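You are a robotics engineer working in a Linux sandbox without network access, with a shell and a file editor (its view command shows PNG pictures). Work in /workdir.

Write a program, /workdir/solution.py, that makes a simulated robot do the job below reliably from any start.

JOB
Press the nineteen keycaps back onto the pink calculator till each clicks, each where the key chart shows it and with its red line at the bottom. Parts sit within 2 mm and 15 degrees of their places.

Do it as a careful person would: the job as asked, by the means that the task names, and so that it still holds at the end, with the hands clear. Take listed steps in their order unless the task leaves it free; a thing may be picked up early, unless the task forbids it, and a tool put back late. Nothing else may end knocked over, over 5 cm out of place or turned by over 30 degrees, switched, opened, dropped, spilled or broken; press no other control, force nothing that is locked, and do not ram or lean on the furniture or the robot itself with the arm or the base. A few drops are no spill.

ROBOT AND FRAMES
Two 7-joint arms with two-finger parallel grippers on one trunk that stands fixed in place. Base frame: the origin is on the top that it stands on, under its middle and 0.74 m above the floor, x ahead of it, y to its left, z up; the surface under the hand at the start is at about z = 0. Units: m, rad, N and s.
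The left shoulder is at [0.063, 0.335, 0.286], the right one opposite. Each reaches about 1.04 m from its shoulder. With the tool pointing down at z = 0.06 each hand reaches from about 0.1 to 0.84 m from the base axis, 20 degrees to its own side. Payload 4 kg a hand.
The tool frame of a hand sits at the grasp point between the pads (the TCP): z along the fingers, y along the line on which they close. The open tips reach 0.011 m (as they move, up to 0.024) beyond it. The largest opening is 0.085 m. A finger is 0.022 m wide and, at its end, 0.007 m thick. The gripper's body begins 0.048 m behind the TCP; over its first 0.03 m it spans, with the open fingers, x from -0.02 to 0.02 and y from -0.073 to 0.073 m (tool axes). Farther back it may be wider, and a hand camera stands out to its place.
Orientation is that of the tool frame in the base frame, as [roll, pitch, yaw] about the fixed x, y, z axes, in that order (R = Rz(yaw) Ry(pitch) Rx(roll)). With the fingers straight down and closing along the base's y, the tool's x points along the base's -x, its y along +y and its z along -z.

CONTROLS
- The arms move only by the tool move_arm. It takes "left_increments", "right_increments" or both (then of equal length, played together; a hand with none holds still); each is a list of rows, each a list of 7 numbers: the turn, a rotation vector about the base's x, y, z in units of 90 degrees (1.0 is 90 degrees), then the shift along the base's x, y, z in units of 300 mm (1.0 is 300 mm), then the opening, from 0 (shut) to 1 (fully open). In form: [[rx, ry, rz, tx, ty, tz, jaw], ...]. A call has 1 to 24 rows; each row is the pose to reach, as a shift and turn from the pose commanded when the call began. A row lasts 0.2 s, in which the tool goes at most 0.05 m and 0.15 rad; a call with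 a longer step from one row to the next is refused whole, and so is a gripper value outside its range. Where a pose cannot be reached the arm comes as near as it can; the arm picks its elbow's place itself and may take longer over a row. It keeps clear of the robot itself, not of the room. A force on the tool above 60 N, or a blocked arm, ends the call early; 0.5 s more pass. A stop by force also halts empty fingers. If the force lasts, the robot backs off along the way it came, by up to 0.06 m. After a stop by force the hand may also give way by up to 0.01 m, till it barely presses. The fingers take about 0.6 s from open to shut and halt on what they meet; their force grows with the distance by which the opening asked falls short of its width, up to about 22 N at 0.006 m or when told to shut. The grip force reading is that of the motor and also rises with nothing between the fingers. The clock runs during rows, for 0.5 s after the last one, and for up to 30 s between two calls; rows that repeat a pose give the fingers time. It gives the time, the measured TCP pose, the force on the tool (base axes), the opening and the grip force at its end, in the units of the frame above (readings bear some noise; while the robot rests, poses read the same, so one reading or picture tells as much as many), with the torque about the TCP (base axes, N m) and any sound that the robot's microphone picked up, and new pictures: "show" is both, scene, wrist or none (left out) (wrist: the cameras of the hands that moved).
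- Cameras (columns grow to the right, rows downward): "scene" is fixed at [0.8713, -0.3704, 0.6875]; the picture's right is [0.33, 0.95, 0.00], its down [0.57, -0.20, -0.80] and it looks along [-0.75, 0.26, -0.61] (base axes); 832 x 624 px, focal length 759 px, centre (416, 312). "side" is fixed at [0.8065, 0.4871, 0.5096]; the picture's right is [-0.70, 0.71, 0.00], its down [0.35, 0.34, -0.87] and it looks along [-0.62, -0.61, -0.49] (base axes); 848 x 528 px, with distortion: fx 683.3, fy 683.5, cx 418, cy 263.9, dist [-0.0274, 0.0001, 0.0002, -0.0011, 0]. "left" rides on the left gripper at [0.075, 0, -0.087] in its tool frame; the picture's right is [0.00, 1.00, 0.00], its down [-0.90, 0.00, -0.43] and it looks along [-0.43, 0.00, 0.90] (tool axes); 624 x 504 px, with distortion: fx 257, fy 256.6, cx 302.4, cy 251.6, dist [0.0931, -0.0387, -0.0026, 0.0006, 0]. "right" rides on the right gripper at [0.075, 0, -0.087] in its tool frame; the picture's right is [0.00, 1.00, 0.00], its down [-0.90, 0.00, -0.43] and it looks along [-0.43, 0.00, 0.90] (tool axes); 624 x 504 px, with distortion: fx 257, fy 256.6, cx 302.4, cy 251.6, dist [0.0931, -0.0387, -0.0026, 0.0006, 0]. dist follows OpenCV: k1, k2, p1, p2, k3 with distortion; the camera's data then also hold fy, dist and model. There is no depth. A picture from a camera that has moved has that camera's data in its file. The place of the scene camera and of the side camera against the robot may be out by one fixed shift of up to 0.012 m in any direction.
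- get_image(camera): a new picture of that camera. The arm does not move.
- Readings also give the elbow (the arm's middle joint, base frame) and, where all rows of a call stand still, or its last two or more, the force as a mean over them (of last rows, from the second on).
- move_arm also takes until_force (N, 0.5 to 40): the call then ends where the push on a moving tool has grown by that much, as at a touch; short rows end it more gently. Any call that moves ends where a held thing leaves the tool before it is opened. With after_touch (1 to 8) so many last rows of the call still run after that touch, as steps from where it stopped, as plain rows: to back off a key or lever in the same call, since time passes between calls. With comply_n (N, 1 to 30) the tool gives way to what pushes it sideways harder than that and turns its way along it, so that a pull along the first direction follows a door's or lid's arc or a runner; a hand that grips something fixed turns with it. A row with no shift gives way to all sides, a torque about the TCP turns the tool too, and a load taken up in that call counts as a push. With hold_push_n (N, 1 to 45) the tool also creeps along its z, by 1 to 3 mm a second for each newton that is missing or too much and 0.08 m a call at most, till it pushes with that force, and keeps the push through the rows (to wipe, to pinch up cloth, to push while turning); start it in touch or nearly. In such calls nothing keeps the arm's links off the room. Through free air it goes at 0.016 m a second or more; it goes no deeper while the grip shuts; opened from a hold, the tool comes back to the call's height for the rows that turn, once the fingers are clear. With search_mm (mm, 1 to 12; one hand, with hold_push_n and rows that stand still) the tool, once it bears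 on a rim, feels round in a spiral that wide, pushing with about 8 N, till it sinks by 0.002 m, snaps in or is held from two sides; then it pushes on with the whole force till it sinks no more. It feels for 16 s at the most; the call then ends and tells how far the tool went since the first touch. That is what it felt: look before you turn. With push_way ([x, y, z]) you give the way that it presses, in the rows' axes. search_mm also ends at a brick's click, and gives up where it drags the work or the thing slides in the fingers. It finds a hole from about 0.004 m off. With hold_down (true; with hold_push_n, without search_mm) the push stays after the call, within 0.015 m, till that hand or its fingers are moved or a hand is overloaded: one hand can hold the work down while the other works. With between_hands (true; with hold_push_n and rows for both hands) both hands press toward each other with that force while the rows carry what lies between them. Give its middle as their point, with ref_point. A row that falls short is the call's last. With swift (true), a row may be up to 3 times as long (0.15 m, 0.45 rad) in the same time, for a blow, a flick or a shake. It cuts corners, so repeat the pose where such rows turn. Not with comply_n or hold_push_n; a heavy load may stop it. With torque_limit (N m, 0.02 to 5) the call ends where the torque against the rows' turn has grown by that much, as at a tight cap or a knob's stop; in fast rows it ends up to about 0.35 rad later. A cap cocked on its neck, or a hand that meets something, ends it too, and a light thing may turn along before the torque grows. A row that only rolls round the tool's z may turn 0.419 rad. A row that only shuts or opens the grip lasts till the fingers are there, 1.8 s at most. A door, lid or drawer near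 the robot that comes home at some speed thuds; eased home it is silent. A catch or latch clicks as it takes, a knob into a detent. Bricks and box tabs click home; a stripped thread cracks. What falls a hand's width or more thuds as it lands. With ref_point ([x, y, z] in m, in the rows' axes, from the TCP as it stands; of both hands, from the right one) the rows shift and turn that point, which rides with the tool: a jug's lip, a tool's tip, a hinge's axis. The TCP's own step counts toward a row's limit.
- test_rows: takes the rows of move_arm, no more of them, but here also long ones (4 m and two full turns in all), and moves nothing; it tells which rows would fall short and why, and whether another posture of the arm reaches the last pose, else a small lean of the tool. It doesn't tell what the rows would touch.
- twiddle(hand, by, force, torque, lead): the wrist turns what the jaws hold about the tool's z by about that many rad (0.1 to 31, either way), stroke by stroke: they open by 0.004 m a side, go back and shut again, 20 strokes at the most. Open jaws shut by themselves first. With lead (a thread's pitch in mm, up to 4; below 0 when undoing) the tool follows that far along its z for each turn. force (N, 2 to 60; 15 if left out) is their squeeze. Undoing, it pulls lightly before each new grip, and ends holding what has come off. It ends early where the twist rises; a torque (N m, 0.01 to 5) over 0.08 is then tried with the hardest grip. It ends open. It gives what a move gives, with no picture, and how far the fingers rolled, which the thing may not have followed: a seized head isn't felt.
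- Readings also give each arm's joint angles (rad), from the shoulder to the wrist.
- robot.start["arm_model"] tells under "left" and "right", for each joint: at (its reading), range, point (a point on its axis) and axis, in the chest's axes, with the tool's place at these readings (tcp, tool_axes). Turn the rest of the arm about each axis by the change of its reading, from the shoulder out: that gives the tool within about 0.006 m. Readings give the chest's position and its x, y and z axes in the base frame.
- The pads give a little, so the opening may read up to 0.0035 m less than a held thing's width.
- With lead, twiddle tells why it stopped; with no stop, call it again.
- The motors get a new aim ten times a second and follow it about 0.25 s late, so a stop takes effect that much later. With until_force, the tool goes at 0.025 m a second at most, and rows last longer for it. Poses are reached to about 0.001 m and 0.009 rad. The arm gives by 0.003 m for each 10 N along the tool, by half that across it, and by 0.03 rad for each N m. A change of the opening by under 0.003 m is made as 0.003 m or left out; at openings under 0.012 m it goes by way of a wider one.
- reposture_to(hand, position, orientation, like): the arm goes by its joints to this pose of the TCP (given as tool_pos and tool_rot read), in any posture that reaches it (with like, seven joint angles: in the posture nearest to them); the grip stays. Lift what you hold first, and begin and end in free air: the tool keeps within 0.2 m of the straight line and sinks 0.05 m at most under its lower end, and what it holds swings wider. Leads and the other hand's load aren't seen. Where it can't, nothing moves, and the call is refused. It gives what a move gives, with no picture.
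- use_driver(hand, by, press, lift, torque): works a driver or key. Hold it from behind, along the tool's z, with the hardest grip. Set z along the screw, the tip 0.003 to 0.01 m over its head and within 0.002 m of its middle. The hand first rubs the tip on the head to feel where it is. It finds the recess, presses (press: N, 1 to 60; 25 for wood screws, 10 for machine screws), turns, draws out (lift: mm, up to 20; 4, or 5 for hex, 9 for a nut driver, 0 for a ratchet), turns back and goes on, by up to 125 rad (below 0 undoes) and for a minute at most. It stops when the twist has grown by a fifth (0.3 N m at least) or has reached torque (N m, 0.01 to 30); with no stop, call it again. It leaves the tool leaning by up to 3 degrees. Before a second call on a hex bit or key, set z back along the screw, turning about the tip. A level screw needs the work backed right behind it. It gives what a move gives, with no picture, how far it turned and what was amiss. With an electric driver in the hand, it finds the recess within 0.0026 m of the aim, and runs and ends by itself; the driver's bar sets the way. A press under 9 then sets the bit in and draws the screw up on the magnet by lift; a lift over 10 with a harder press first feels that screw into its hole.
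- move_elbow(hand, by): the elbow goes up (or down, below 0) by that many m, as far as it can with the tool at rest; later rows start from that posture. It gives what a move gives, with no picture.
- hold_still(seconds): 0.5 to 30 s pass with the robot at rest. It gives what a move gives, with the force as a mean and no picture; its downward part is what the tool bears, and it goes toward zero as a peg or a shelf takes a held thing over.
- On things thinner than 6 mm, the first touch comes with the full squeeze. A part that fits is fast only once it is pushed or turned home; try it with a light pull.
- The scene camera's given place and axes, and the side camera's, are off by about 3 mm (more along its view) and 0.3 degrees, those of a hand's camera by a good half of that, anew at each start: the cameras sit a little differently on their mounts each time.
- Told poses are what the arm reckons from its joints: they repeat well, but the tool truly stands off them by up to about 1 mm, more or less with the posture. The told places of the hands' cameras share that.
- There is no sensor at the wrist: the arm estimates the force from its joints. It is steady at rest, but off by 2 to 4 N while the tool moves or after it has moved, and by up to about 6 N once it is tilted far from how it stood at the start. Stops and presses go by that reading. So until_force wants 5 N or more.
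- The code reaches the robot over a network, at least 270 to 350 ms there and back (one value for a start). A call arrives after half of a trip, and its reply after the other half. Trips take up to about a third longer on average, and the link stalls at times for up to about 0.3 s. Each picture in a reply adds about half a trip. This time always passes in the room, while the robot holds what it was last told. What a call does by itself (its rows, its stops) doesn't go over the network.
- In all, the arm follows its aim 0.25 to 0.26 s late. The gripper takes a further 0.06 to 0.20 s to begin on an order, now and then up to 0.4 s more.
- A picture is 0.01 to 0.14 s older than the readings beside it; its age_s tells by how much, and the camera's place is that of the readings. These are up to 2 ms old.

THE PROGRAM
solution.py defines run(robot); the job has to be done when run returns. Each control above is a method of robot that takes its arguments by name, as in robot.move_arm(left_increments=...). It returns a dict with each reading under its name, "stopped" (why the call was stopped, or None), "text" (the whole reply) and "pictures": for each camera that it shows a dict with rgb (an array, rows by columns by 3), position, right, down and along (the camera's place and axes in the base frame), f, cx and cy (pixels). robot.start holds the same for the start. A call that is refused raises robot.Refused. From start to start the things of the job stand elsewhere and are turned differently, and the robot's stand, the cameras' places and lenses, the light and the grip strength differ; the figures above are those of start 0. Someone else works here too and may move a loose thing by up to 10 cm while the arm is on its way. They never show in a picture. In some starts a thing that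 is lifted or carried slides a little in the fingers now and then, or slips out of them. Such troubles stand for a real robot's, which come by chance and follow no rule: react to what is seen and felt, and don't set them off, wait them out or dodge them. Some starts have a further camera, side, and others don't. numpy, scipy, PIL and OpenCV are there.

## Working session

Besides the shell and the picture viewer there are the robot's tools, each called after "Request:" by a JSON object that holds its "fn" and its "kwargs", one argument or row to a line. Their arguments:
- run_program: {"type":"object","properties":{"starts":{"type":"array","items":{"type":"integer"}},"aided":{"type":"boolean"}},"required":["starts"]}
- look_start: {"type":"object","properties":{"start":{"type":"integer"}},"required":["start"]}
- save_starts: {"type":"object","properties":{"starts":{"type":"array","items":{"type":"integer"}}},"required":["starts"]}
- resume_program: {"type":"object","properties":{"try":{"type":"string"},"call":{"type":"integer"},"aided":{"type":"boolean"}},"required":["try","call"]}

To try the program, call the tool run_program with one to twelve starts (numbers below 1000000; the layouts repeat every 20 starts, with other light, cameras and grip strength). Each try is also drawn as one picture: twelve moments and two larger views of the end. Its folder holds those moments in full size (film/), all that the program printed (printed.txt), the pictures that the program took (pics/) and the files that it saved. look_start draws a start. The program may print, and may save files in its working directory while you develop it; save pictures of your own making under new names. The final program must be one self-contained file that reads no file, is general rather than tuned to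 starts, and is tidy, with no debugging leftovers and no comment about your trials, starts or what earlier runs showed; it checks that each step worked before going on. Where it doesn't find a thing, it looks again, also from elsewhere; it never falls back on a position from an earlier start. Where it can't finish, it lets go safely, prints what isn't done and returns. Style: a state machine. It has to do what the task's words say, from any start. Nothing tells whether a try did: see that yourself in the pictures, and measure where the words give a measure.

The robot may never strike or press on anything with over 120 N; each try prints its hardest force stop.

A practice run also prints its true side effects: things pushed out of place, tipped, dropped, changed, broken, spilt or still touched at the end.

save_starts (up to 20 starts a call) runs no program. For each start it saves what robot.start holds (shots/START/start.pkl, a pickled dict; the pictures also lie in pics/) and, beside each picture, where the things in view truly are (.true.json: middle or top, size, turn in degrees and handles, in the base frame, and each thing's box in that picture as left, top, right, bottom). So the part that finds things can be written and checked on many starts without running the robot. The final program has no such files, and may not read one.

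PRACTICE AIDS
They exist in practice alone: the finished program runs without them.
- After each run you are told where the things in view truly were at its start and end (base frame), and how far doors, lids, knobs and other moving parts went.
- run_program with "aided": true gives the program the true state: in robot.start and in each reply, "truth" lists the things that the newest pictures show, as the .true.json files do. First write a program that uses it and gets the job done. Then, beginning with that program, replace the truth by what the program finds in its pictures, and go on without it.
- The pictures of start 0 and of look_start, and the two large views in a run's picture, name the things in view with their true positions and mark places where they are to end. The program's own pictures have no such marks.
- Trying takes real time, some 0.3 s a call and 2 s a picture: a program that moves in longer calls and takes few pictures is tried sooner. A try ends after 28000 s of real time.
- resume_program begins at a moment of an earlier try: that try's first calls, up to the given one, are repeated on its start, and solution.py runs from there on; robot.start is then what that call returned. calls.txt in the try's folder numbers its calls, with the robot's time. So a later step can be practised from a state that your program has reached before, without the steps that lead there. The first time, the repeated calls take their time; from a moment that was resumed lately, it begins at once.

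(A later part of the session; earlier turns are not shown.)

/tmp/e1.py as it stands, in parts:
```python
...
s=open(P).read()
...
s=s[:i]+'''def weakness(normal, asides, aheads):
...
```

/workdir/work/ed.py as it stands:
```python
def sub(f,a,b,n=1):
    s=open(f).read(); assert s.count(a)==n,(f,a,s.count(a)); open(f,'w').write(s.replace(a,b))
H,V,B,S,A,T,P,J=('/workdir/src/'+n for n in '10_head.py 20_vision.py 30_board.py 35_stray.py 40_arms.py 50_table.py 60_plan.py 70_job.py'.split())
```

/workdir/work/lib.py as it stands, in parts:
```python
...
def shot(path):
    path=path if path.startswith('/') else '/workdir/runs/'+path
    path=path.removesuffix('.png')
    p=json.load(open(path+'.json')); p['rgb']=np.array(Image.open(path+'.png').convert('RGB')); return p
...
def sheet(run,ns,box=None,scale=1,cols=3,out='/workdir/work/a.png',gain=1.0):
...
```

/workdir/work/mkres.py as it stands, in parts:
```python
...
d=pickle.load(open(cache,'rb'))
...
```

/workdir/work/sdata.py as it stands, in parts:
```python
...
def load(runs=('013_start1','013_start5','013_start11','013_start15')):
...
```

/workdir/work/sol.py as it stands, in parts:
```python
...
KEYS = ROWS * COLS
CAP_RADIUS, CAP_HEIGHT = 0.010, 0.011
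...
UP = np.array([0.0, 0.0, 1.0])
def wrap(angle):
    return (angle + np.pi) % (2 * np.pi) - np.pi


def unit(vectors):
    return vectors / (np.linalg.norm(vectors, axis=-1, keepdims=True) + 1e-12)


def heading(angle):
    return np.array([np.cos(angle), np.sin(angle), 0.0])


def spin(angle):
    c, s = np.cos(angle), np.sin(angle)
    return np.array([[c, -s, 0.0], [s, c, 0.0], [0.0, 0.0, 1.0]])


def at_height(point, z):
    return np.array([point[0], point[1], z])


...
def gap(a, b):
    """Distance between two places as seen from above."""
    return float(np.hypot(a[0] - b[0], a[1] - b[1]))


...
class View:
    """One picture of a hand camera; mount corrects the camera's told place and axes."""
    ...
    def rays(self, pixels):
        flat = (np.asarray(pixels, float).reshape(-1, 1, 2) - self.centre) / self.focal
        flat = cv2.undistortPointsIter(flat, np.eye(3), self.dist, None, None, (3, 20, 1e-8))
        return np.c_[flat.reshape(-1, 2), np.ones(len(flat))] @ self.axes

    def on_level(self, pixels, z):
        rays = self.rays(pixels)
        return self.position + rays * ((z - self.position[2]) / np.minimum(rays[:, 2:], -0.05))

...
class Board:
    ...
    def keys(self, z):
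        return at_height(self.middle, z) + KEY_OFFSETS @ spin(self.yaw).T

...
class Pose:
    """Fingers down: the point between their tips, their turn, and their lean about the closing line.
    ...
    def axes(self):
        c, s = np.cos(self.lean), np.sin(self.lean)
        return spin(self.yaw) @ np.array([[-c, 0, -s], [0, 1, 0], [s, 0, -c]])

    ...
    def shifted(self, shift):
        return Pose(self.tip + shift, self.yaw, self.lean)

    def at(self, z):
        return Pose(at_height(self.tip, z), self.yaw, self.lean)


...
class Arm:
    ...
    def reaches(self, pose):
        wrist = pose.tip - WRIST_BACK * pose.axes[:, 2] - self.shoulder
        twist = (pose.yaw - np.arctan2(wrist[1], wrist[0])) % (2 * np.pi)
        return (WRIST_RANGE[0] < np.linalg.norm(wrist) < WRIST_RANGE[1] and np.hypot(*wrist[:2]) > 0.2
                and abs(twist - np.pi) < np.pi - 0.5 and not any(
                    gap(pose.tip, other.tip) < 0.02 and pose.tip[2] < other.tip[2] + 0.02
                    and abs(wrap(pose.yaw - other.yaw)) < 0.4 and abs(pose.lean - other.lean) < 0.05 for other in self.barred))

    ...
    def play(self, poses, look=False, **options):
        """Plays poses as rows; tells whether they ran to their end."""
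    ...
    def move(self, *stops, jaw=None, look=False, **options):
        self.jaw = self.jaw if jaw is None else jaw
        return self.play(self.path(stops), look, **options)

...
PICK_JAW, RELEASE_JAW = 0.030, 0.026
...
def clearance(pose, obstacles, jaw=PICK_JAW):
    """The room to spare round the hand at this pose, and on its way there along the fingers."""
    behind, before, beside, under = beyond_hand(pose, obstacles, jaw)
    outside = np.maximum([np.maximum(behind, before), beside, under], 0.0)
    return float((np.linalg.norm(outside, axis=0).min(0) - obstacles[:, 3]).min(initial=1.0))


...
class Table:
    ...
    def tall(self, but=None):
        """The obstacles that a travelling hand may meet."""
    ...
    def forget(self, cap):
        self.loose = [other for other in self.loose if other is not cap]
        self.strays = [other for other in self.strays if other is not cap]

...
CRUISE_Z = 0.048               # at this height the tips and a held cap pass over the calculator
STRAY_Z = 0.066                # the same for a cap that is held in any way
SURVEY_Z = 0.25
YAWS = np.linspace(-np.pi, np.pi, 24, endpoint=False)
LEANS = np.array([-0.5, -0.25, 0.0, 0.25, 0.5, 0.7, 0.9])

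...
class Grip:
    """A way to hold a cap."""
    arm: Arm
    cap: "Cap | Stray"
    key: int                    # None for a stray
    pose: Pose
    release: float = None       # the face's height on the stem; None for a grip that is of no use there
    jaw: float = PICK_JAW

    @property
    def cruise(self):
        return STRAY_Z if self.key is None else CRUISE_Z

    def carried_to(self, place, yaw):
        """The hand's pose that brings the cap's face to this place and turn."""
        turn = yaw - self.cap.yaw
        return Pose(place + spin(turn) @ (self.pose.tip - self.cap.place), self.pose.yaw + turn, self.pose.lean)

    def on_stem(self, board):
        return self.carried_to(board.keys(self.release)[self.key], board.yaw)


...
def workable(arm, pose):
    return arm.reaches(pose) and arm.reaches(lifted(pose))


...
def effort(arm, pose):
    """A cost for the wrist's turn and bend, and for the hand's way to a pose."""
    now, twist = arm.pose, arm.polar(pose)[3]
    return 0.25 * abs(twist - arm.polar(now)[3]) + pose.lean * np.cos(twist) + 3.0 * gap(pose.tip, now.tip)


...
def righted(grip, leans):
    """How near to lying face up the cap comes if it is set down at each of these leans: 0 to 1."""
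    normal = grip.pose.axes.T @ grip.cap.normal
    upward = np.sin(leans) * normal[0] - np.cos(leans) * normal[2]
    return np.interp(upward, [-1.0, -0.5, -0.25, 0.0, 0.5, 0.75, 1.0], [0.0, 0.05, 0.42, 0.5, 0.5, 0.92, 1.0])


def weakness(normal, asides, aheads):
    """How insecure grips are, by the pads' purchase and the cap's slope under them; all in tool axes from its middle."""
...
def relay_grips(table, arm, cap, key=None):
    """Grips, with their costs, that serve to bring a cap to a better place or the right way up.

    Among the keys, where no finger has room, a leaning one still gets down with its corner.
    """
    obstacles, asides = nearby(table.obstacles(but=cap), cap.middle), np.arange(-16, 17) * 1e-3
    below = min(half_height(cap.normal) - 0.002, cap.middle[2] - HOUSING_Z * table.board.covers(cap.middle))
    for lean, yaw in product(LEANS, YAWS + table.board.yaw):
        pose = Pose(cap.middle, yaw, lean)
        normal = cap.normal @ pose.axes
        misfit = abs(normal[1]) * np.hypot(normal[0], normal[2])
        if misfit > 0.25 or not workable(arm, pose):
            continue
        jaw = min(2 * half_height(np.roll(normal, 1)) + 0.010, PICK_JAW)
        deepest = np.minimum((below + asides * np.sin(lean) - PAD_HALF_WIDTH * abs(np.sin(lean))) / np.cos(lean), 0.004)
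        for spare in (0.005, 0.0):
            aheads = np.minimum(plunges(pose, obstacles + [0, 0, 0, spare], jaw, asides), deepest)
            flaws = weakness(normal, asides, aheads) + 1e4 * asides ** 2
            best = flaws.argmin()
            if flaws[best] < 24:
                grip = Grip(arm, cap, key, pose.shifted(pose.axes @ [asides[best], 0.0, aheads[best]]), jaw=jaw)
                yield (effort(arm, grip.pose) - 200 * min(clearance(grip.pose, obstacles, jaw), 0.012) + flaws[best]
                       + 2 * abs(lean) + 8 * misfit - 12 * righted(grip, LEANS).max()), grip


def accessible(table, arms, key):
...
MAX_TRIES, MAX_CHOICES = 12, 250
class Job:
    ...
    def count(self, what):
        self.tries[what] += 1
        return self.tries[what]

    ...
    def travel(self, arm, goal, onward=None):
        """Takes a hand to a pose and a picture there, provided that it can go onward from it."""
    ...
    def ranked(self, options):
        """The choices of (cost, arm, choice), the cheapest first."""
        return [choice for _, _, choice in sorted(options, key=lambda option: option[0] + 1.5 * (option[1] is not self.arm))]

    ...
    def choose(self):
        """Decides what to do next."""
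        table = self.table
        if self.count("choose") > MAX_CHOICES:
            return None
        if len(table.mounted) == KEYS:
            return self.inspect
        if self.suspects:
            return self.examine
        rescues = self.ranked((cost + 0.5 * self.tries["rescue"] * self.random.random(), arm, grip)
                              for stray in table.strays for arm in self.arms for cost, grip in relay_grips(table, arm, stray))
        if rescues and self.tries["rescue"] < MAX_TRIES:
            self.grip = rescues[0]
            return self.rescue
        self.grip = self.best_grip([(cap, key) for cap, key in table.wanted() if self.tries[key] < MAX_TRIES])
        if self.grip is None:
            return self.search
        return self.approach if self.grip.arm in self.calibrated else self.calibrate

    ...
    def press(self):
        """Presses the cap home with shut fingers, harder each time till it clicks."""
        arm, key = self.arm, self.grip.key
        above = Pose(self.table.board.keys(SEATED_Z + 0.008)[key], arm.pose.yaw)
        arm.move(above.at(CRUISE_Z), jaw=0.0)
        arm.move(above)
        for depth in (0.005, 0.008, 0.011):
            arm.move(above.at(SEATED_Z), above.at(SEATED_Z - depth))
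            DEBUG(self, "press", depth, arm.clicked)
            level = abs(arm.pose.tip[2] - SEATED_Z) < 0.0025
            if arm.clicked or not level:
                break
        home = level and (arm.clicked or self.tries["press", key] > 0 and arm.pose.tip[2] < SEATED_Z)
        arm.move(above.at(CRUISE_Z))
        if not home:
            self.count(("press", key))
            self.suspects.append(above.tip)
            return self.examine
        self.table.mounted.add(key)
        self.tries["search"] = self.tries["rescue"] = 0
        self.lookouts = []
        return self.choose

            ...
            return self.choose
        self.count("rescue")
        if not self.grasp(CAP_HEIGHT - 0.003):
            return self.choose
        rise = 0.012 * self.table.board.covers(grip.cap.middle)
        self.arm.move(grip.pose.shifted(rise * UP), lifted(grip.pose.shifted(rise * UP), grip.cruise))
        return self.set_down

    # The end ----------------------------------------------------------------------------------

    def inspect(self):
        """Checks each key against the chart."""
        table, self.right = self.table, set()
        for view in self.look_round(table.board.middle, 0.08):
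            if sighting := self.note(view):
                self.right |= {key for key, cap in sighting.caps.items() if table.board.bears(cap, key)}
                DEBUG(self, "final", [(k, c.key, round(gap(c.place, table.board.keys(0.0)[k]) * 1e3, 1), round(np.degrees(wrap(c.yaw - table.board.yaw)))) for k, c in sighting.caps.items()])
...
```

```bash
cd /workdir/work && cat > /tmp/e2.py <<'EOF'
from ed import *
sub(P,'''        for spare in (0.005, 0.0):
''','''        for spare in (0.005, 0.0015, 0.0):
''')
sub(P,'''                yield (effort(arm, grip.pose) - 200 * min(clearance(grip.pose, obstacles, jaw), 0.012) + flaws[best]
                       + 2 * abs(lean) + 8 * misfit - 12 * righted(grip, LEANS).max()), grip

''','''                cramp = np.interp(clearance(grip.pose, obstacles, jaw), [0.0, 0.0015, 0.012], [4.0, 2.0, 0.0])
                yield (effort(arm, grip.pose) + flaws[best] + cramp + 2 * abs(lean) + 8 * misfit
                       - 12 * righted(grip, LEANS).max()), grip


def drags(table, arm, stray):
    """Ways, with their costs, for shut fingers to draw a cap that hangs aslant from a bare stem up onto it."""
    upper = stray.normal * np.sign(stray.normal[2])
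    top = stray.middle + CAP_HEIGHT / 2 * upper + CAP_RADIUS * unit(UP - upper[2] * upper)
    for key, stem in enumerate(table.board.keys(DRAG_Z)):
        way = unit(at_height(stem - stray.middle, 0.0))
        if key in table.mounted or gap(stem, stray.middle) > 0.016 or not -0.85 < way @ upper < -0.2 or not 0 < top[2] - DRAG_Z + 0.001 < 0.006:
            continue
        for yaw in np.arctan2(way[1], way[0]) + np.add.outer([0, np.pi], [-0.3, 0.0, 0.3]).ravel():
            start = Pose(at_height(top - 0.008 * way, DRAG_Z), yaw)
            grip = Grip(arm, stray, None, start, jaw=0.0, drag=stem + 0.004 * way - start.tip)
            if workable(arm, start) and min(clearance(pose, table.tall(stray), 0.0) for pose in (start, start.shifted(grip.drag))) > 0:
                yield effort(arm, start) + 9 + 3 * abs(way @ start.axes[:, 1]) - 12 * righted(grip, LEANS).max(), grip

''')
sub(P,'''    jaw: float = PICK_JAW
''','''    jaw: float = PICK_JAW
    drag: np.ndarray = None     # the way to draw the cap, for a grip that only bears on it
''')
sub(P,'''SURVEY_Z = 0.25
''','''SURVEY_Z = 0.25
DRAG_Z = 0.0338                # shut tips bear on a cap that lies on top of a stem, but cannot press it home
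''')
sub(J,'''        rescues = self.ranked((cost + 0.5 * self.tries["rescue"] * self.random.random(), arm, grip)
                              for stray in table.strays for arm in self.arms for cost, grip in relay_grips(table, arm, stray))
        if rescues and self.tries["rescue"] < MAX_TRIES:
            self.grip = rescues[0]
            return self.rescue
''','''        rescues = self.ranked((cost + self.tries[kind] * (1 + 0.5 * self.random.random()), arm, grip)
                              for kind, grips in (("rescue", relay_grips), ("drag", drags)) if self.tries[kind] < MAX_TRIES
                              for stray in table.strays for arm in self.arms for cost, grip in grips(table, arm, stray))
        if rescues:
            self.grip = rescues[0]
            return self.rescue if self.grip.drag is None else self.drag
''')
sub(J,'''self.tries["search"] = self.tries["rescue"] = 0''','''self.tries["search"] = self.tries["rescue"] = self.tries["drag"] = 0''')
sub(J,'''    # The end ---''','''    def drag(self):
        """Draws a cap that has sunk among the keys up onto a stem, where it can be gripped."""
        arm, start = self.grip.arm, self.grip.pose
        if not self.travel(arm, start.at(CRUISE_Z), start):
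            return self.choose
        self.count("drag")
        arm.move(start.at(CRUISE_Z), jaw=0.0)
        if arm.move(start):
            arm.play([start.shifted(share * self.grip.drag) for share in np.linspace(0.2, 1.0, 5)])
        arm.move(arm.pose.at(CRUISE_Z))
        self.table.forget(self.grip.cap)
        self.suspects.insert(0, arm.pose.tip)
        return self.examine

    # The end ---''')
EOF
PYTHONPATH=. python3 /tmp/e2.py && python3 t43.py | grep -v "^    " | head -3 && cat > exp6.py <<'EOF'
class Exp(Resumed):
    KEY=8; LIMIT=800
    def begin(self):
        T=self.table; self.t0=self.arm.reply['time']; self.n=0
        T.mounted=set(range(KEYS))-{self.KEY}; self.tries['press',self.KEY]=5
        self.suspects=[T.board.keys(0.)[self.KEY]]
        self.rng=np.random.default_rng(2)
        return self.examine
    def true(self):
        T=self.table; out=[]
        for t in self.arm.reply.get('truth') or []:
            if t['name']=='keycap':
                c=np.array(t['centre']); d=np.linalg.norm(T.board.keys(0.)[:,:2]-c[:2],axis=1)
                if d.argmin()==self.KEY or d.min()>0.003 or c[2]>0.028:
                    out.append((((c-T.board.keys(0.)[self.KEY])@spin(T.board.yaw)*1e3).round().astype(int).tolist(),t['tilt']))
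        return out
    def choose(self):
        T=self.table; A=self.arm
        T.mounted=set(range(KEYS))-{self.KEY}
        if A.reply['time']>self.t0+self.LIMIT: return None
        nxt=Job.choose(self)
        if nxt==self.search: print('SEARCH',self.true())
        if nxt in (self.rescue,self.drag):
            g=self.grip; s=g.cap; o=(g.pose.tip-s.middle)@g.pose.axes
            self.line=f"{A.reply['time']:.0f} {self.true()} tilt {np.degrees(np.arccos(s.normal[2])):.0f} | ln {g.pose.lean} yaw {np.degrees(wrap(g.pose.yaw-T.board.yaw)):.0f} off {(o*1e3).round()[[0,2]]} weak {weakness(s.normal@g.pose.axes,o[:1],o[2:])[0]:.1f}"
            if nxt==self.drag: print(self.line.split('|')[0],'DRAG')
        return nxt
    def rescue(self):
        A=self.grip.arm
        try: nxt=Job.rescue(self)
        except Dropped:
            print(self.line,'-> SLIPPED'); raise
        print(self.line,'->',f'HELD {A.opening*1e3:.1f}' if A.holding else 'miss')
        return nxt
    def carry(self): return self.set_down()
    def set_down(self):
        A=self.arm; T=self.table; g=self.grip; rng=self.rng
        lean=LEANS[np.argmax([(Pose(UP,0,l).axes@g.pose.axes.T@g.cap.normal)[2] for l in LEANS])]
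        if rng.random()<0.4: lean=rng.choice(LEANS[:5])
        place=T.board.keys(rng.uniform(0.041,0.052))[self.KEY]+rng.uniform(0.003,0.014)*heading(rng.uniform(0,7))
        yaw=next(y for y in g.pose.yaw+rng.uniform(-0.8,0.8,30).round(1).tolist()[:1]*np.linspace(1,0,30) if A.reaches(Pose(place,y,0.)))
        if not A.reaches(Pose(place,yaw,lean)): lean=0.
        turn=Pose(UP,yaw,lean).axes@g.pose.axes.T
        tip=place+turn@(g.pose.tip-g.cap.middle)
        pose=Pose(at_height(tip,max(tip[2],0.0335+0.011*abs(np.sin(lean)))),yaw,lean)
        self.travel(A,pose.at(0.065)); A.move(pose)
        A.holding=False; A.move(pose,jaw=PICK_JAW); A.move(pose.at(0.07))
        self.suspects=[place]; self.tries['rescue']=self.tries['drag']=self.tries['choose']=self.tries[8]=0
        print('.')
        return self.examine
    def finish(self): pass
EOF
python3 mkres.py 017_start23 exp6.py && cd .. && python3 -c "import solution"; rm -rf __pycache__
```

```text
nest early 71 0.24
nest late 77 0.37
nest late 13 82 0.4
```

Request:
{"fn": "resume_program", "kwargs": {
  "try": "017_start23",
  "call": 456,
  "aided": true
}}

```text
start 23: the program ran to its end; ended at 1590 s after 436 calls; force stops 0; side effects: none; picture: runs/023_start23/film.png
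truly, at the start (base frame, m): desk calculator middle [0.23, 0.03, 0.018], turned -90.0 degrees; keycap middle [0.175, -0.079, 0.006], turned -100.0 degrees; keycap middle [0.234, 0.148, 0.006], turned -113.0 degrees; keycap middle [0.266, 0.244, 0.006], turned -79.0 degrees; keycap middle [0.286, -0.094, 0.006], turned 175.0 degrees; keycap middle [0.247, 0.286, 0.006], turned -88.0 degrees; keycap middle [0.172, 0.169, 0.006], turned -116.0 degrees; keycap middle [0.193, 0.405, 0.006], turned -59.0 degrees; keycap middle [0.18, -0.125, 0.006], turned -69.0 degrees; keycap middle [0.285, 0.133, 0.006], turned -71.0 degrees; keycap middle [0.29, 0.184, 0.006], turned -12.0 degrees; keycap middle [0.182, 0.244, 0.006], turned -87.0 degrees; keycap middle [0.188, -0.174, 0.006], turned -20.0 degrees; keycap middle [0.286, 0.377, 0.006], turned 115.0 degrees; keycap middle [0.306, -0.195, 0.006], turned -63.0 degrees; keycap middle [0.223, -0.098, 0.006], turned -120.0 degrees
truly, at the end (base frame, m): desk calculator middle [0.229, 0.03, 0.018], turned -90.0 degrees; keycap middle [0.248, 0.057, 0.026], turned -91.0 degrees; keycap middle [0.248, 0.03, 0.026], turned -89.0 degrees; keycap middle [0.248, 0.003, 0.026], turned -90.0 degrees; keycap middle [0.248, -0.024, 0.026], turned -88.0 degrees; keycap middle [0.221, 0.084, 0.026], turned -90.0 degrees; keycap middle [0.221, 0.057, 0.026], turned -88.0 degrees; keycap middle [0.221, 0.03, 0.026], turned -89.0 degrees; keycap middle [0.208, 0.016, 0.028], turned -12.0 degrees; keycap middle [0.221, -0.024, 0.026], turned -91.0 degrees; keycap middle [0.194, 0.084, 0.026], turned -90.0 degrees; keycap middle [0.194, 0.057, 0.026], turned -92.0 degrees; keycap middle [0.194, 0.03, 0.026], turned -90.0 degrees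; keycap middle [0.194, 0.003, 0.026], turned -90.0 degrees; keycap middle [0.194, -0.024, 0.026], turned -89.0 degrees; keycap middle [0.167, 0.084, 0.026], turned -91.0 degrees
783 [([-8, 7, 26], 35)] tilt 33  DRAG
810 [([0, -1, 29], 1)] tilt 3 | ln 0.5 yaw 45 off [6. 1.] weak 0.5 -> HELD 19.5
.
845 [([-9, -9, 30], 100)] tilt 97 | ln 0.0 yaw 105 off [ 0. -4.] weak 0.4 -> HELD 11.1
.
878 [([10, -15, 26], 90)] tilt 91 | ln 0.0 yaw 135 off [ 0. -6.] weak 1.4 -> HELD 11.1
910 [([8, 8, 26], 148)] tilt 153  DRAG
933 [([2, -6, 29], 141)] tilt 141 | ln 0.0 yaw -105 off [ 0. -3.] weak 3.4 -> miss
957 [([8, -9, 26], 150)] tilt 156  DRAG
982 [([8, -9, 26], 149)] tilt 157  DRAG
1010 [([0, 0, 31], 180)] tilt 173 | ln -0.5 yaw -135 off [-7.  2.] weak 0.3 -> HELD 19.9
.
1040 [([7, 7, 26], 33)] tilt 34  DRAG
1064 [([-1, -1, 29], 2)] tilt 4 | ln -0.5 yaw -135 off [-6. -0.] weak 0.7 -> HELD 19.9
.
1094 [([-1, 5, 27], 33)] tilt 34  DRAG
1120 [([-1, 0, 29], 5)] tilt 4 | ln 0.5 yaw -135 off [8. 0.] weak 0.6 -> HELD 19.9
.
1151 [([14, 14, 35], 84)] tilt 84 | ln 0.0 yaw 45 off [0. 1.] weak 1.9 -> HELD 19.9
.
1181 [([12, 12, 26], 90)] tilt 88 | ln 0.0 yaw -150 off [ 0. -7.] weak 2.2 -> HELD 11.1
.
1212 [([-13, -12, 26], 90)] tilt 87 | ln 0.0 yaw 30 off [ 0. -8.] weak 3.0 -> HELD 11.1
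.
1244 [([14, 11, 26], 90)] tilt 93 | ln 0.0 yaw -150 off [ 0. -6.] weak 1.3 -> HELD 11.1
.
1273 [([-13, -13, 26], 90)] tilt 94 | ln 0.0 yaw 45 off [ 0. -8.] weak 3.2 -> HELD 11.1
.
1304 [([-10, -15, 26], 90)] tilt 94 | ln 0.0 yaw -135 off [ 0. -7.] weak 1.9 -> HELD 10.7
.
1335 [([12, 13, 26], 90)] tilt 84 | ln 0.0 yaw 30 off [ 0. -8.] weak 3.5 -> HELD 11.1
.
1364 [([-8, -7, 26], 37)] tilt 34  DRAG
1387 [([0, -1, 29], 2)] tilt 5 | ln 0.5 yaw 45 off [ 7. -0.] weak 0.8 -> HELD 19.9
.
1420 [([8, -8, 26], 37)] tilt 39  DRAG
1447 [([0, -6, 27], 34)] tilt 32 | ln 0.0 yaw 90 off [ 0. -4.] weak 4.1 -> HELD 19.1
.
1479 [([-8, -8, 26], 33)] tilt 24  DRAG
1502 [([0, 0, 29], 1)] tilt 7 | ln -0.5 yaw -135 off [-7. -0.] weak 0.6 -> HELD 19.9
.
1533 [([7, 8, 26], 147)] tilt 149  DRAG
1556 [([1, -7, 29], 153)] tilt 161 | ln -0.5 yaw -135 off [-2.  0.] weak 1.0 -> HELD 20.8
.
```

```bash
cd /workdir
python3 - <<'EOF'
import json,glob,collections,numpy as np
D=collections.defaultdict(dict)
for s in range(20):
    for f in glob.glob(f'shots/{s}/pics/*.true.json'):
        for t in json.load(open(f))['things']:
            if t['name']!='keycap': D[t['name']][s]=t
for n,v in D.items():
    c=np.array([t['centre'] for t in v.values()]); print(n,len(v),c.min(0),c.max(0),list(v.values())[0]['size'],list(v.values())[0].get('foot_top_z'))
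EOF
awk '$1>1300 && $1<1600' runs/017_start23/debug.txt | grep "choose\|barred\|test" | cut -c1-120
```

```text
desk calculator 20 [ 0.196 -0.133  0.018] [0.281 0.038 0.018] [0.148, 0.16, 0.036] [0.0, 0.036]
1302.7 r choose | #220 [230.3  -5.2  75.1] tw4.40 q7 0.19 ln0.00 op30.0  0 19   
1312.2 r choose | #221 [ 289.2 -293.6  119.9] tw4.27 q7 -0.04 ln-0.00 op30.0  0 19   
1319.3 r choose | #222 [ 255.9 -468.1  120.1] tw4.27 q7 -0.10 ln0.00 op30.0  0 19   
1328.1 r choose | #223 [317.3 -93.  120. ] tw4.22 q7 0.09 ln-0.00 op30.0  0 19   
1331.9 r choose | #224 [260.9   6.7  73.9] tw4.20 q7 0.04 ln0.00 op30.0  0 19   
1336.8 r choose | #225 [331.6 112.4 120. ] tw4.21 q7 0.33 ln0.00 op30.0  0 19   
1343.2 r choose | #226 [317.4 306.8 119.6] tw3.79 q7 0.37 ln-0.00 op30.0  0 19   
1348.2 r choose | #227 [191.1  61.8 119.9] tw3.98 q7 -0.07 ln-0.00 op30.0  0 19   
1354.7 r choose | #228 [ 216.8 -204.6  119.6] tw5.32 q7 0.72 ln0.00 op30.0  0 19   
1360.8 r choose | #229 [265.5  19.5  74.6] tw5.24 q7 0.98 ln-0.00 op30.0  0 19   
1370.7 r choose | #230 [ 124.5 -558.4  119.7] tw5.22 q7 0.49 ln-0.00 op30.0  0 19   
1380.8 l choose | #231 [252.1 450.5 120.1] tw4.95 q7 -1.78 ln0.00 op30.0  0 19   
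1386.5 l choose | #232 [463.8 304.4 120.1] tw4.79 q7 -1.75 ln-0.00 op30.0  0 19   
1391.3 l choose | #233 [435.6 111.7 119.9] tw4.73 q7 -1.78 ln0.00 op30.0  0 19   
1396.9 l choose | #234 [424.4 -79.  119.7] tw4.78 q7 -1.86 ln0.00 op30.0  0 19   
1402.1 l choose | #235 [218.1  65.7  74.8] tw4.71 q7 -1.94 ln0.00 op30.0  0 19   
1408.9 l choose | #236 [ 463.3 -184.9  120.4] tw2.48 q7 0.32 ln-0.00 op30.0  0 19   
1422.1 r choose | #237 [ 464.  -494.9  119.4] tw5.09 q7 1.03 ln-0.00 op30.0  0 19   
1443.3 r choose | #238 [259.9  14.9 119.7] tw4.96 q7 1.47 ln0.00 op30.0  0 19   
1456.7 r choose | #241 [187.2  18.2  74.9] tw1.65 q7 -1.23 ln0.00 op30.0  0 19   
1464.4 r choose | #242 [310.  -98.4 119.7] tw1.60 q7 -1.26 ln0.00 op30.0  0 19   
1470.6 r choose | #243 [ 310.  -298.2  119.7] tw2.21 q7 -0.68 ln0.00 op30.0  0 19   
1479.0 r choose | #244 [295.6  49.6 119.8] tw2.38 q7 -0.55 ln-0.00 op30.0  0 19   
1484.7 r choose | #245 [301.4 235.5 120. ] tw2.50 q7 -0.52 ln-0.00 op30.0  0 19   
1497.0 l choose | #246 [295.4 477.8 119.9] tw2.33 q7 0.81 ln0.00 op30.0  0 19   
1504.2 l choose | #247 [247.  252.7 120. ] tw1.20 q7 1.89 ln-0.00 op30.0  0 19   
1507.5 l choose | #248 [242.6  96.6  75. ] tw1.18 q7 1.45 ln0.00 op30.0  0 19   
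1512.2 l choose | #249 [261.  -72.8 119.4] tw1.38 q7 1.36 ln0.00 op30.0  0 19   
1519.5 l choose | #250 [ 243.2 -335.   119.4] tw1.57 q7 1.43 ln0.00 op30.0  0 19   
1534.4 l choose | #251 [155.2 557.8 119.9] tw1.70 q7 1.46 ln0.00 op30.0  0 19   
1540.7 l choose | #252 [481.5 511.  119.8] tw1.69 q7 1.32 ln-0.00 op30.0  0 19   
1545.8 l choose | #253 [508.4 318.1 119.8] tw1.60 q7 1.32 ln-0.00 op30.0  0 19   
1550.9 l choose | #254 [522.6 116.5 119.7] tw1.75 q7 1.15 ln0.00 op30.0  0 19   
1556.3 l choose | #255 [536.3 -89.2 120.4] tw1.78 q7 1.18 ln0.00 op30.0  0 19   
1568.7 r choose | #256 [ 461.1 -308.5  120. ] tw2.55 q7 -0.26 ln-0.00 op30.0  0 19   
```

View /workdir/runs/017_start23/film.png

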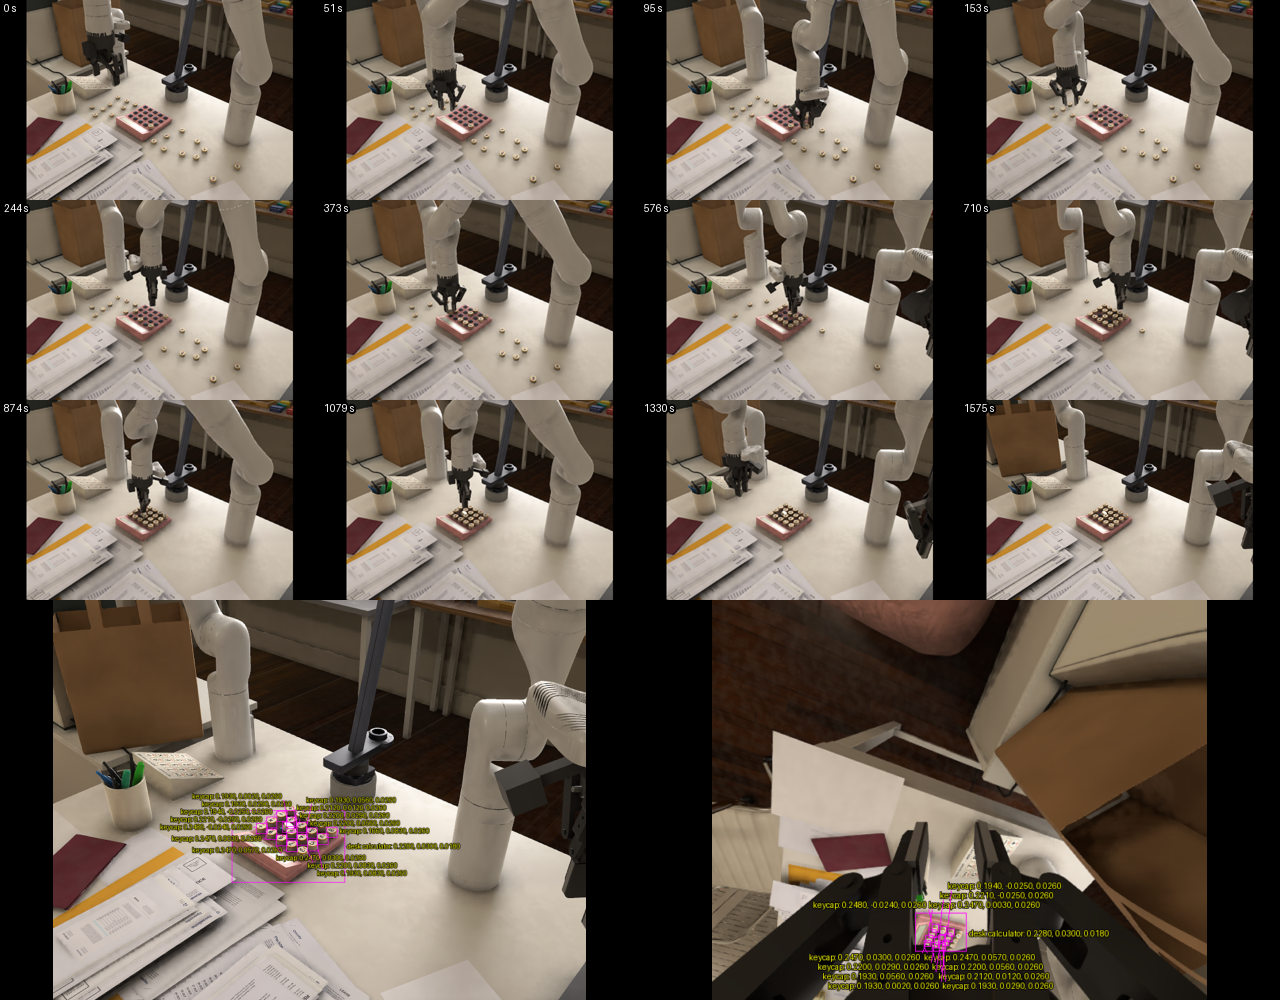

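```bash
cd /workdir && python3 - <<'EOF'
import cv2,glob,numpy as np
ims=[]
for s in range(0,20):
    im=cv2.imread(glob.glob(f'shots/{s}/pics/*scene.png')[0]); im=cv2.resize(im,(312,234),interpolation=cv2.INTER_AREA); cv2.putText(im,str(s),(280,14),0,0.5,(0,0,255),1); ims.append(im)
cv2.imwrite('work/a.png',np.vstack([np.hstack(ims[i:i+5]) for i in range(0,20,5)]))
EOF
cd work; python3 -c "
from lib import *
sheet('017_start23',[1,2,222,230,237,256],None,0.75,3,out='/workdir/work/b.png')"
```

```text
(no output)
```

View /workdir/work/a.png

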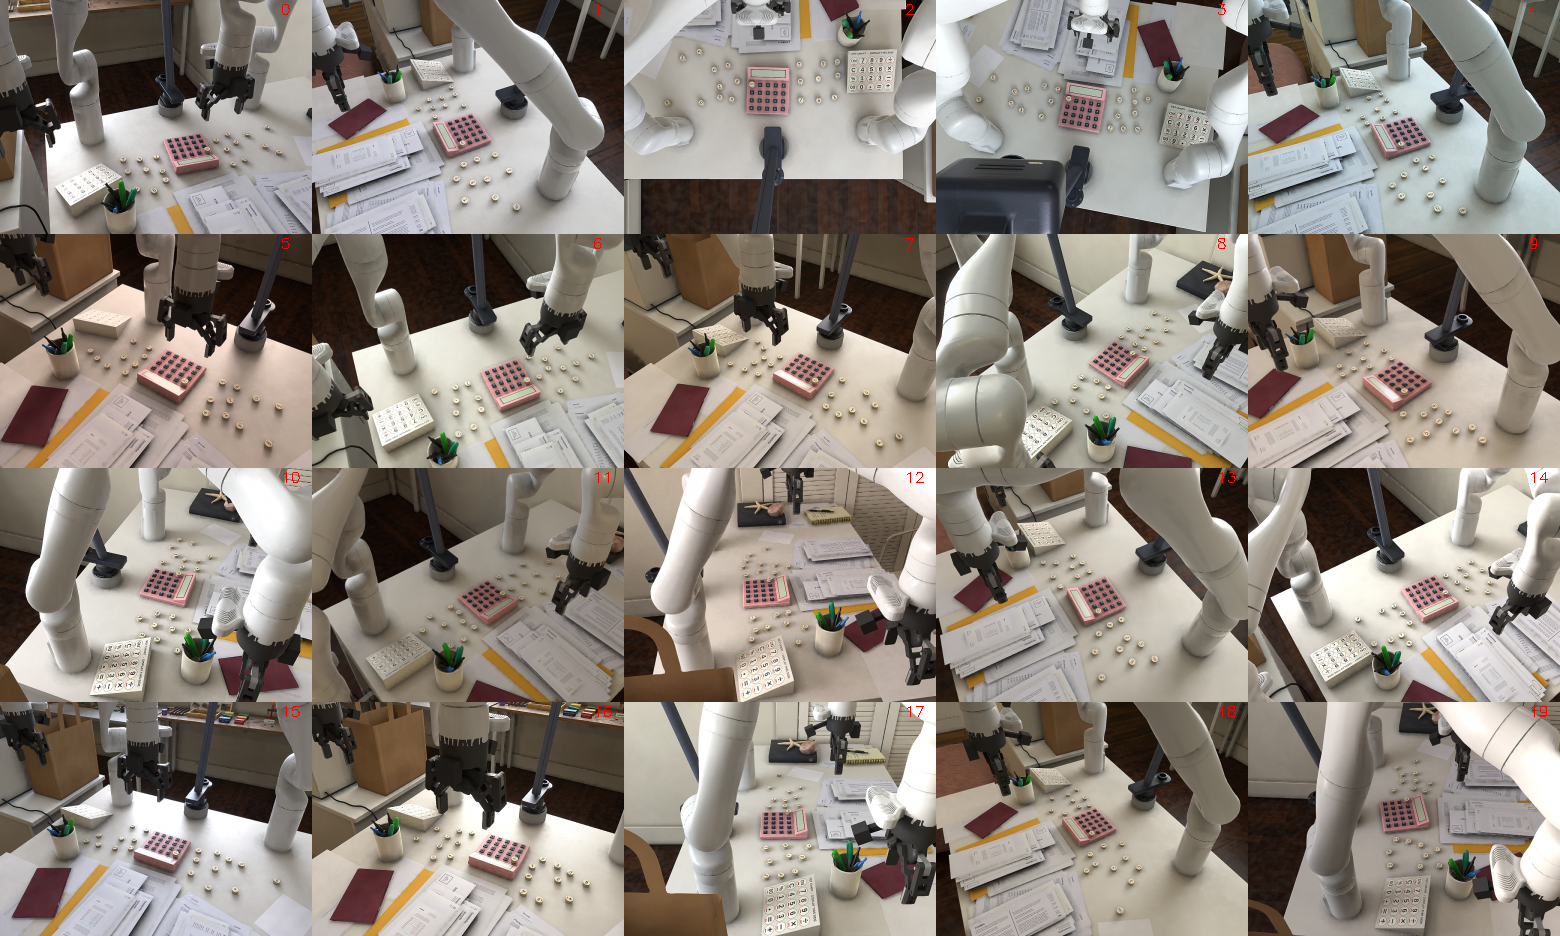

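View /workdir/work/b.png

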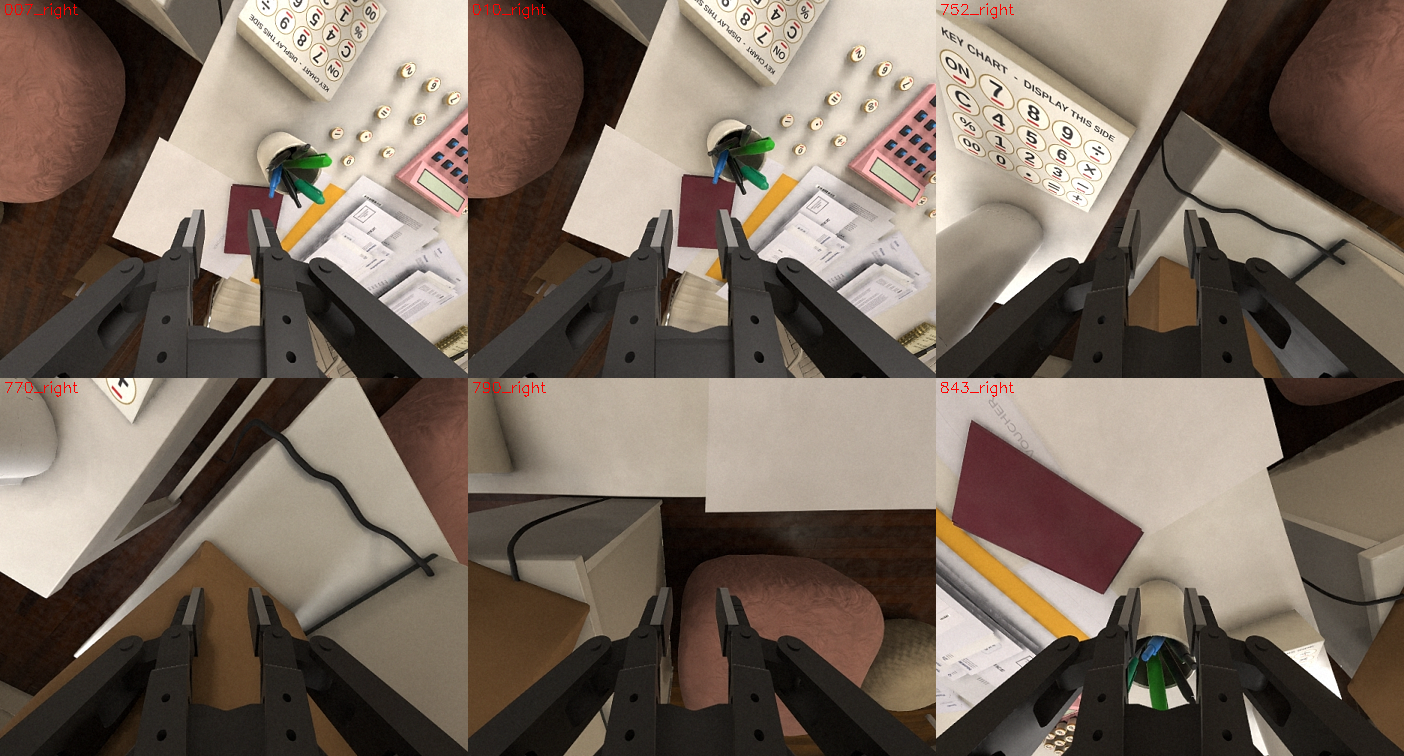

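```bash
cd /workdir/work && python3 - <<'EOF'
from lib import *
a,b=View(shot('017_start23/pics/752_right')),View(shot('017_start23/pics/770_right'))
ra,rb=a.rays([(299,344)])[0],b.rays([(271,217)])[0]
t=np.linalg.lstsq(np.c_[ra,-rb],b.position-a.position,rcond=None)[0]
print('bag corner',a.position+t[0]*ra,b.position+t[1]*rb)
print('desk edge',a.on_level([(345,20),(180,360)],0.).round(3),b.on_level([(62,290),(370,5)],0.).round(3))
import json
P=[]
for s in range(20):
    L={}
    for f in glob.glob(f'/workdir/shots/{s}/pics/*.true.json'):
        for t in json.load(open(f))['things']:
            if t['name']=='keycap': L[tuple(t['centre'])]=1
    P+=list(L)
P=np.array(P); print(P.min(0),P.max(0))
EOF
grep -h -B3 -A3 "set_down" ../runs/017_start34/debug.txt | cut -c1-130 | head -40
```

```text
bag corner [ 0.10671318 -0.54852709 -0.01123152] [ 0.10028157 -0.53823719 -0.01055389]
desk edge [[ 0.389 -0.423  0.   ]
 [ 0.023 -0.43   0.   ]] [[-0.107 -0.44   0.   ]
 [ 0.258 -0.487  0.   ]]
[ 0.155 -0.405  0.006] [0.388 0.417 0.006]
 377.5 r carry | #82 [238.5 272.8  47.2] tw1.33 q7 -2.11 ln0.00 op20.0 key 13 D 6 13   
 382.3 r line_up | #83 [186.9   1.4  47. ] tw3.76 q7 -0.41 ln-0.01 op20.0 key 13 D 6 13   
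 382.3 r held 13 0.97 [-1.  -0.2] -1.1 | #83 [186.9   1.4  47. ] tw3.76 q7 -0.41 ln-0.01 op20.0 key 13 D 6 13   
 382.3 r set_down | #83 [186.9   1.4  47. ] tw3.76 q7 -0.41 ln-0.01 op20.0 key 13 D 6 13   
 395.7 r choose | #85 [222.6 -90.   47.3] tw1.63 q7 -2.17 ln-0.00 op24.5 key 13 D 7 13   
 395.7 r approach | #85 [222.6 -90.   47.3] tw1.63 q7 -2.17 ln-0.00 op24.5 key 13 D 7 13   
 399.1 r pick | #86 [222.4 -89.8  47.4] tw0.84 q7 -2.73 ln0.00 op29.5 key 13 D 7 13   
--
 429.0 r pick | #91 [294.7 332.2  47.7] tw2.95 q7 -0.74 ln0.25 op30.0 key 7 R 6 14   
 433.1 r down [0.7 0.3 0. ] | #91 [301.7 341.9   4.7] tw2.95 q7 -0.73 ln0.25 op30.0 key 7 R 6 14   
 434.6 r shut 20.0 | #91 [301.8 341.9   4.9] tw2.95 q7 -0.74 ln0.25 op20.0 key 7 R 6 14   
 435.7 r set_down | #91 [296.7 332.9  47.4] tw2.95 q7 -0.74 ln0.25 op20.0 key 7 R 5 14   
 445.3 r choose | #93 [219.3 142.8  47.8] tw2.93 q7 -1.24 ln0.25 op25.3 key 7 R 6 14   
 445.3 r approach | #93 [219.3 142.8  47.8] tw2.93 q7 -1.24 ln0.25 op25.3 key 7 D 6 14   
 447.6 r pick | #94 [224.9 152.3  48.2] tw2.94 q7 -0.89 ln0.00 op30.5 key 7 D 6 14   
--
 476.1 r pick | #99 [ 269.9 -222.2   48. ] tw1.07 q7 -2.86 ln0.25 op30.0 key 14 R 5 15   
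 482.3 r down [ 0.5  0.5 -0.3] | #99 [ 269.6 -233.4    4.5] tw1.12 q7 -2.96 ln0.25 op30.0 key 14 R 5 15   
 483.8 r shut 20.0 | #99 [ 269.6 -233.4    4.5] tw1.12 q7 -2.96 ln0.25 op20.0 key 14 R 5 15   
 484.9 r set_down | #99 [ 269.8 -221.8   47.9] tw1.07 q7 -2.82 ln0.25 op20.0 key 14 R 4 15   
 495.6 r choose | #101 [216.4 -79.1  47.8] tw1.07 q7 -2.70 ln0.25 op25.3 key 14 R 5 15   
 495.6 r approach | #101 [216.4 -79.1  47.8] tw1.07 q7 -2.70 ln0.25 op25.3 key 14 S 5 15   
 497.9 r pick | #102 [222.9 -89.9  47.7] tw1.11 q7 -2.39 ln0.00 op30.5 key 14 S 5 15   
--
 577.4 r shut 19.5 | #118 [ 333.5 -139.5    7.3] tw3.82 q7 -0.37 ln0.00 op19.5 key 16 S 2 18   
 577.4 r held 16 0.97 [-0.   0.4] -1.5 | #118 [ 333.5 -139.5    7.3] tw3.82 q7 -0.37 ln0.00 op19.5 key 16 S 1 18   
 578.6 r carry | #118 [ 333.  -139.3   48. ] tw3.82 q7 -0.25 ln0.00 op19.5 key 16 S 1 18   
 578.6 r set_down | #118 [ 333.  -139.3   48. ] tw3.82 q7 -0.25 ln0.00 op19.5 key 16 S 1 18   
 587.0 r choose | #120 [ 331.8 -137.5   47.8] tw3.82 q7 -0.27 ln0.00 op24.5 key 16 S 2 18   
 587.0 r approach | #120 [ 331.8 -137.5   47.8] tw3.82 q7 -0.27 ln0.00 op24.5 key 16 S 2 18   
 589.1 r pick | #121 [ 331.7 -137.6   47.7] tw3.82 q7 -0.27 ln0.00 op30.5 key 16 S 2 18   
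--
 594.2 r shut 19.5 | #122 [ 331.3 -137.8    7.3] tw3.81 q7 -0.39 ln0.00 op19.5 key 16 S 2 18   
 594.2 r held 16 0.96 [-0.2  0.3] -1.1 | #122 [ 331.3 -137.8    7.3] tw3.81 q7 -0.39 ln0.00 op19.5 key 16 S 1 18   
 595.4 r carry | #122 [ 331.4 -137.6   48. ] tw3.82 q7 -0.26 ln0.00 op19.5 key 16 S 1 18   
 595.4 r set_down | #122 [ 331.4 -137.6   48. ] tw3.82 q7 -0.26 ln0.00 op19.5 key 16 S 1 18   
 604.3 r choose | #124 [ 331.3 -138.5   47.8] tw3.82 q7 -0.26 ln0.00 op24.5 key 16 S 2 18   
 604.3 r approach | #124 [ 331.3 -138.5   47.8] tw3.82 q7 -0.26 ln0.00 op24.5 key 16 S 2 18   
 606.4 r pick | #125 [ 331.3 -137.3   47.6] tw3.81 q7 -0.26 ln0.00 op30.5 key 16 S 2 18   
--
```

```bash
cd /workdir/work && grep -h -B3 -A1 "set_down" ../runs/016_start33/debug.txt | grep -v " R " | cut -c1-120 | head -30; cat odd.py
```

```text
 425.5 r shut 19.6 | #86 [216.1 309.3   3.6] tw3.65 q7 0.15 ln0.00 op19.6 key 7 D 6 14   
 425.5 r held 7 0.98 [-0.1  0.1] -0.1 | #86 [216.1 309.3   3.6] tw3.65 q7 0.15 ln0.00 op19.6 key 7 D 5 14   
 427.5 r carry | #86 [216.1 308.9  47.2] tw3.65 q7 0.17 ln0.00 op19.6 key 7 D 5 14   
 427.5 r set_down | #86 [216.1 308.9  47.2] tw3.65 q7 0.17 ln0.00 op19.6 key 7 D 5 14   
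 437.2 r choose | #88 [216.  303.   48.6] tw3.65 q7 0.16 ln0.00 op24.3 key 7 D 6 14   
--
 444.4 r shut 19.6 | #90 [216.3 303.2   3.7] tw3.65 q7 0.13 ln0.00 op19.6 key 7 D 6 14   
 444.4 r held 7 0.98 [-0.2  0.1] -0.4 | #90 [216.3 303.2   3.7] tw3.65 q7 0.13 ln0.00 op19.6 key 7 D 5 14   
 446.1 r carry | #90 [216.5 303.5  48.3] tw3.65 q7 0.16 ln0.00 op19.6 key 7 D 5 14   
 446.1 r set_down | #90 [216.5 303.5  48.3] tw3.65 q7 0.16 ln0.00 op19.6 key 7 D 5 14   
 455.2 r choose | #92 [216.2 302.9  48.3] tw3.65 q7 0.15 ln0.00 op24.3 key 7 D 6 14   
--
 462.4 r shut 19.6 | #94 [216.  303.1   3.7] tw3.65 q7 0.14 ln0.00 op19.6 key 7 D 6 14   
 462.4 r held 7 0.98 [-0.1 -0.1] -0.4 | #94 [216.  303.1   3.7] tw3.65 q7 0.14 ln0.00 op19.6 key 7 D 5 14   
 463.8 r carry | #94 [216.3 303.1  48.4] tw3.65 q7 0.16 ln0.00 op19.6 key 7 D 5 14   
 463.8 r set_down | #94 [216.3 303.1  48.4] tw3.65 q7 0.16 ln0.00 op19.6 key 7 D 5 14   
 472.9 r choose | #96 [217.  302.9  48.8] tw3.65 q7 0.15 ln0.00 op24.9 key 7 D 6 14   
--
import sys,re,glob
# prints non-routine lines of debug.txt
NEXT={'get_ready':['survey'],'survey':['read_chart'],'read_chart':['find_keyboard'],'find_keyboard':['choose'],'calibrate':['choose'],'choose':['approach','calibrate','inspect'],'approach':['pick'],'pick':['carry'],'carry':['line_up'],'line_up':['lower'],'lower':['check_seat'],'check_seat':['press'],'press':['choose']}
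def odd(path,maxn=60):
    prev=None;out=[];last=None
    for l in open(path):
        if ' - test' in l or ' barred ' in l: continue
        l=l.rstrip(); w=l.split(); tag=w[2]
        show=False
        if w[3]=='|':
            if prev and tag not in NEXT.get(prev,[]): show=True; l=l.replace(tag,prev+'>'+tag,1)
            if prev in('search',) or tag=='search': show=prev=='choose' and last!='search'; 
            if prev=='set_down' and tag=='choose': show=False
            if tag!='choose': last=tag
            prev=tag
        elif tag=='held' and 'None' in l: show=True
        elif tag=='rests':
            T=eval(l.split('rests')[1].split('|')[0]); show=not T or T[0][0]<0.88 or T[0][1]>1.0 or abs(T[0][2])>6
        elif tag=='held':
            m=re.match(r'.*held (\S+) (\S+) \[\s*(\S+)\s+(\S+)\s*\] (\S+)',l); f,x,y,a=map(float,m.groups()[1:])
            show=f<0.85 or max(abs(x),abs(y))>1.25 or abs(a)>5
        elif tag=='miss':
            m=re.findall(r'-?\d+\.\d*',l.split('|')[0].split('miss')[1]); show=not m or max(abs(float(x)) for x in m)>0.89
        elif tag=='down':
            m=re.findall(r'-?\d+\.\d*',l.split('|')[0].split('down')[1]); show=max(abs(float(x)) for x in m)>1.2 or 'stopped' in l
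        elif tag=='shut': show=not 19<float(w[3])<21
        elif tag=='press': show='0.005 True' not in l
        elif tag=='mount': show='mount 3 [' not in l
        elif tag=='final':
            T=eval(l.split('final')[1].split('|')[0]); l=f"{w[0]} final n={len(T)} wrong={[t for t in T if t[0]!=t[1]]} maxoff={max(t[2] for t in T)} maxturn={max(abs(t[3]) for t in T)}"; show=True
        else: show=True
        if show or 'SHORT' in l: out.append(re.sub(r' +',' ',re.sub(r'q7 \S+ |ln-?0.0[01] ','',l))[:170])
    print('==',path.split('/')[-2],len(out))
    print('\n'.join(out[:maxn]))
n=int(sys.argv[2]) if len(sys.argv)>2 else 40
for p in sorted(glob.glob(f'/workdir/runs/{sys.argv[1]}*/debug.txt')): odd(p,n)
```

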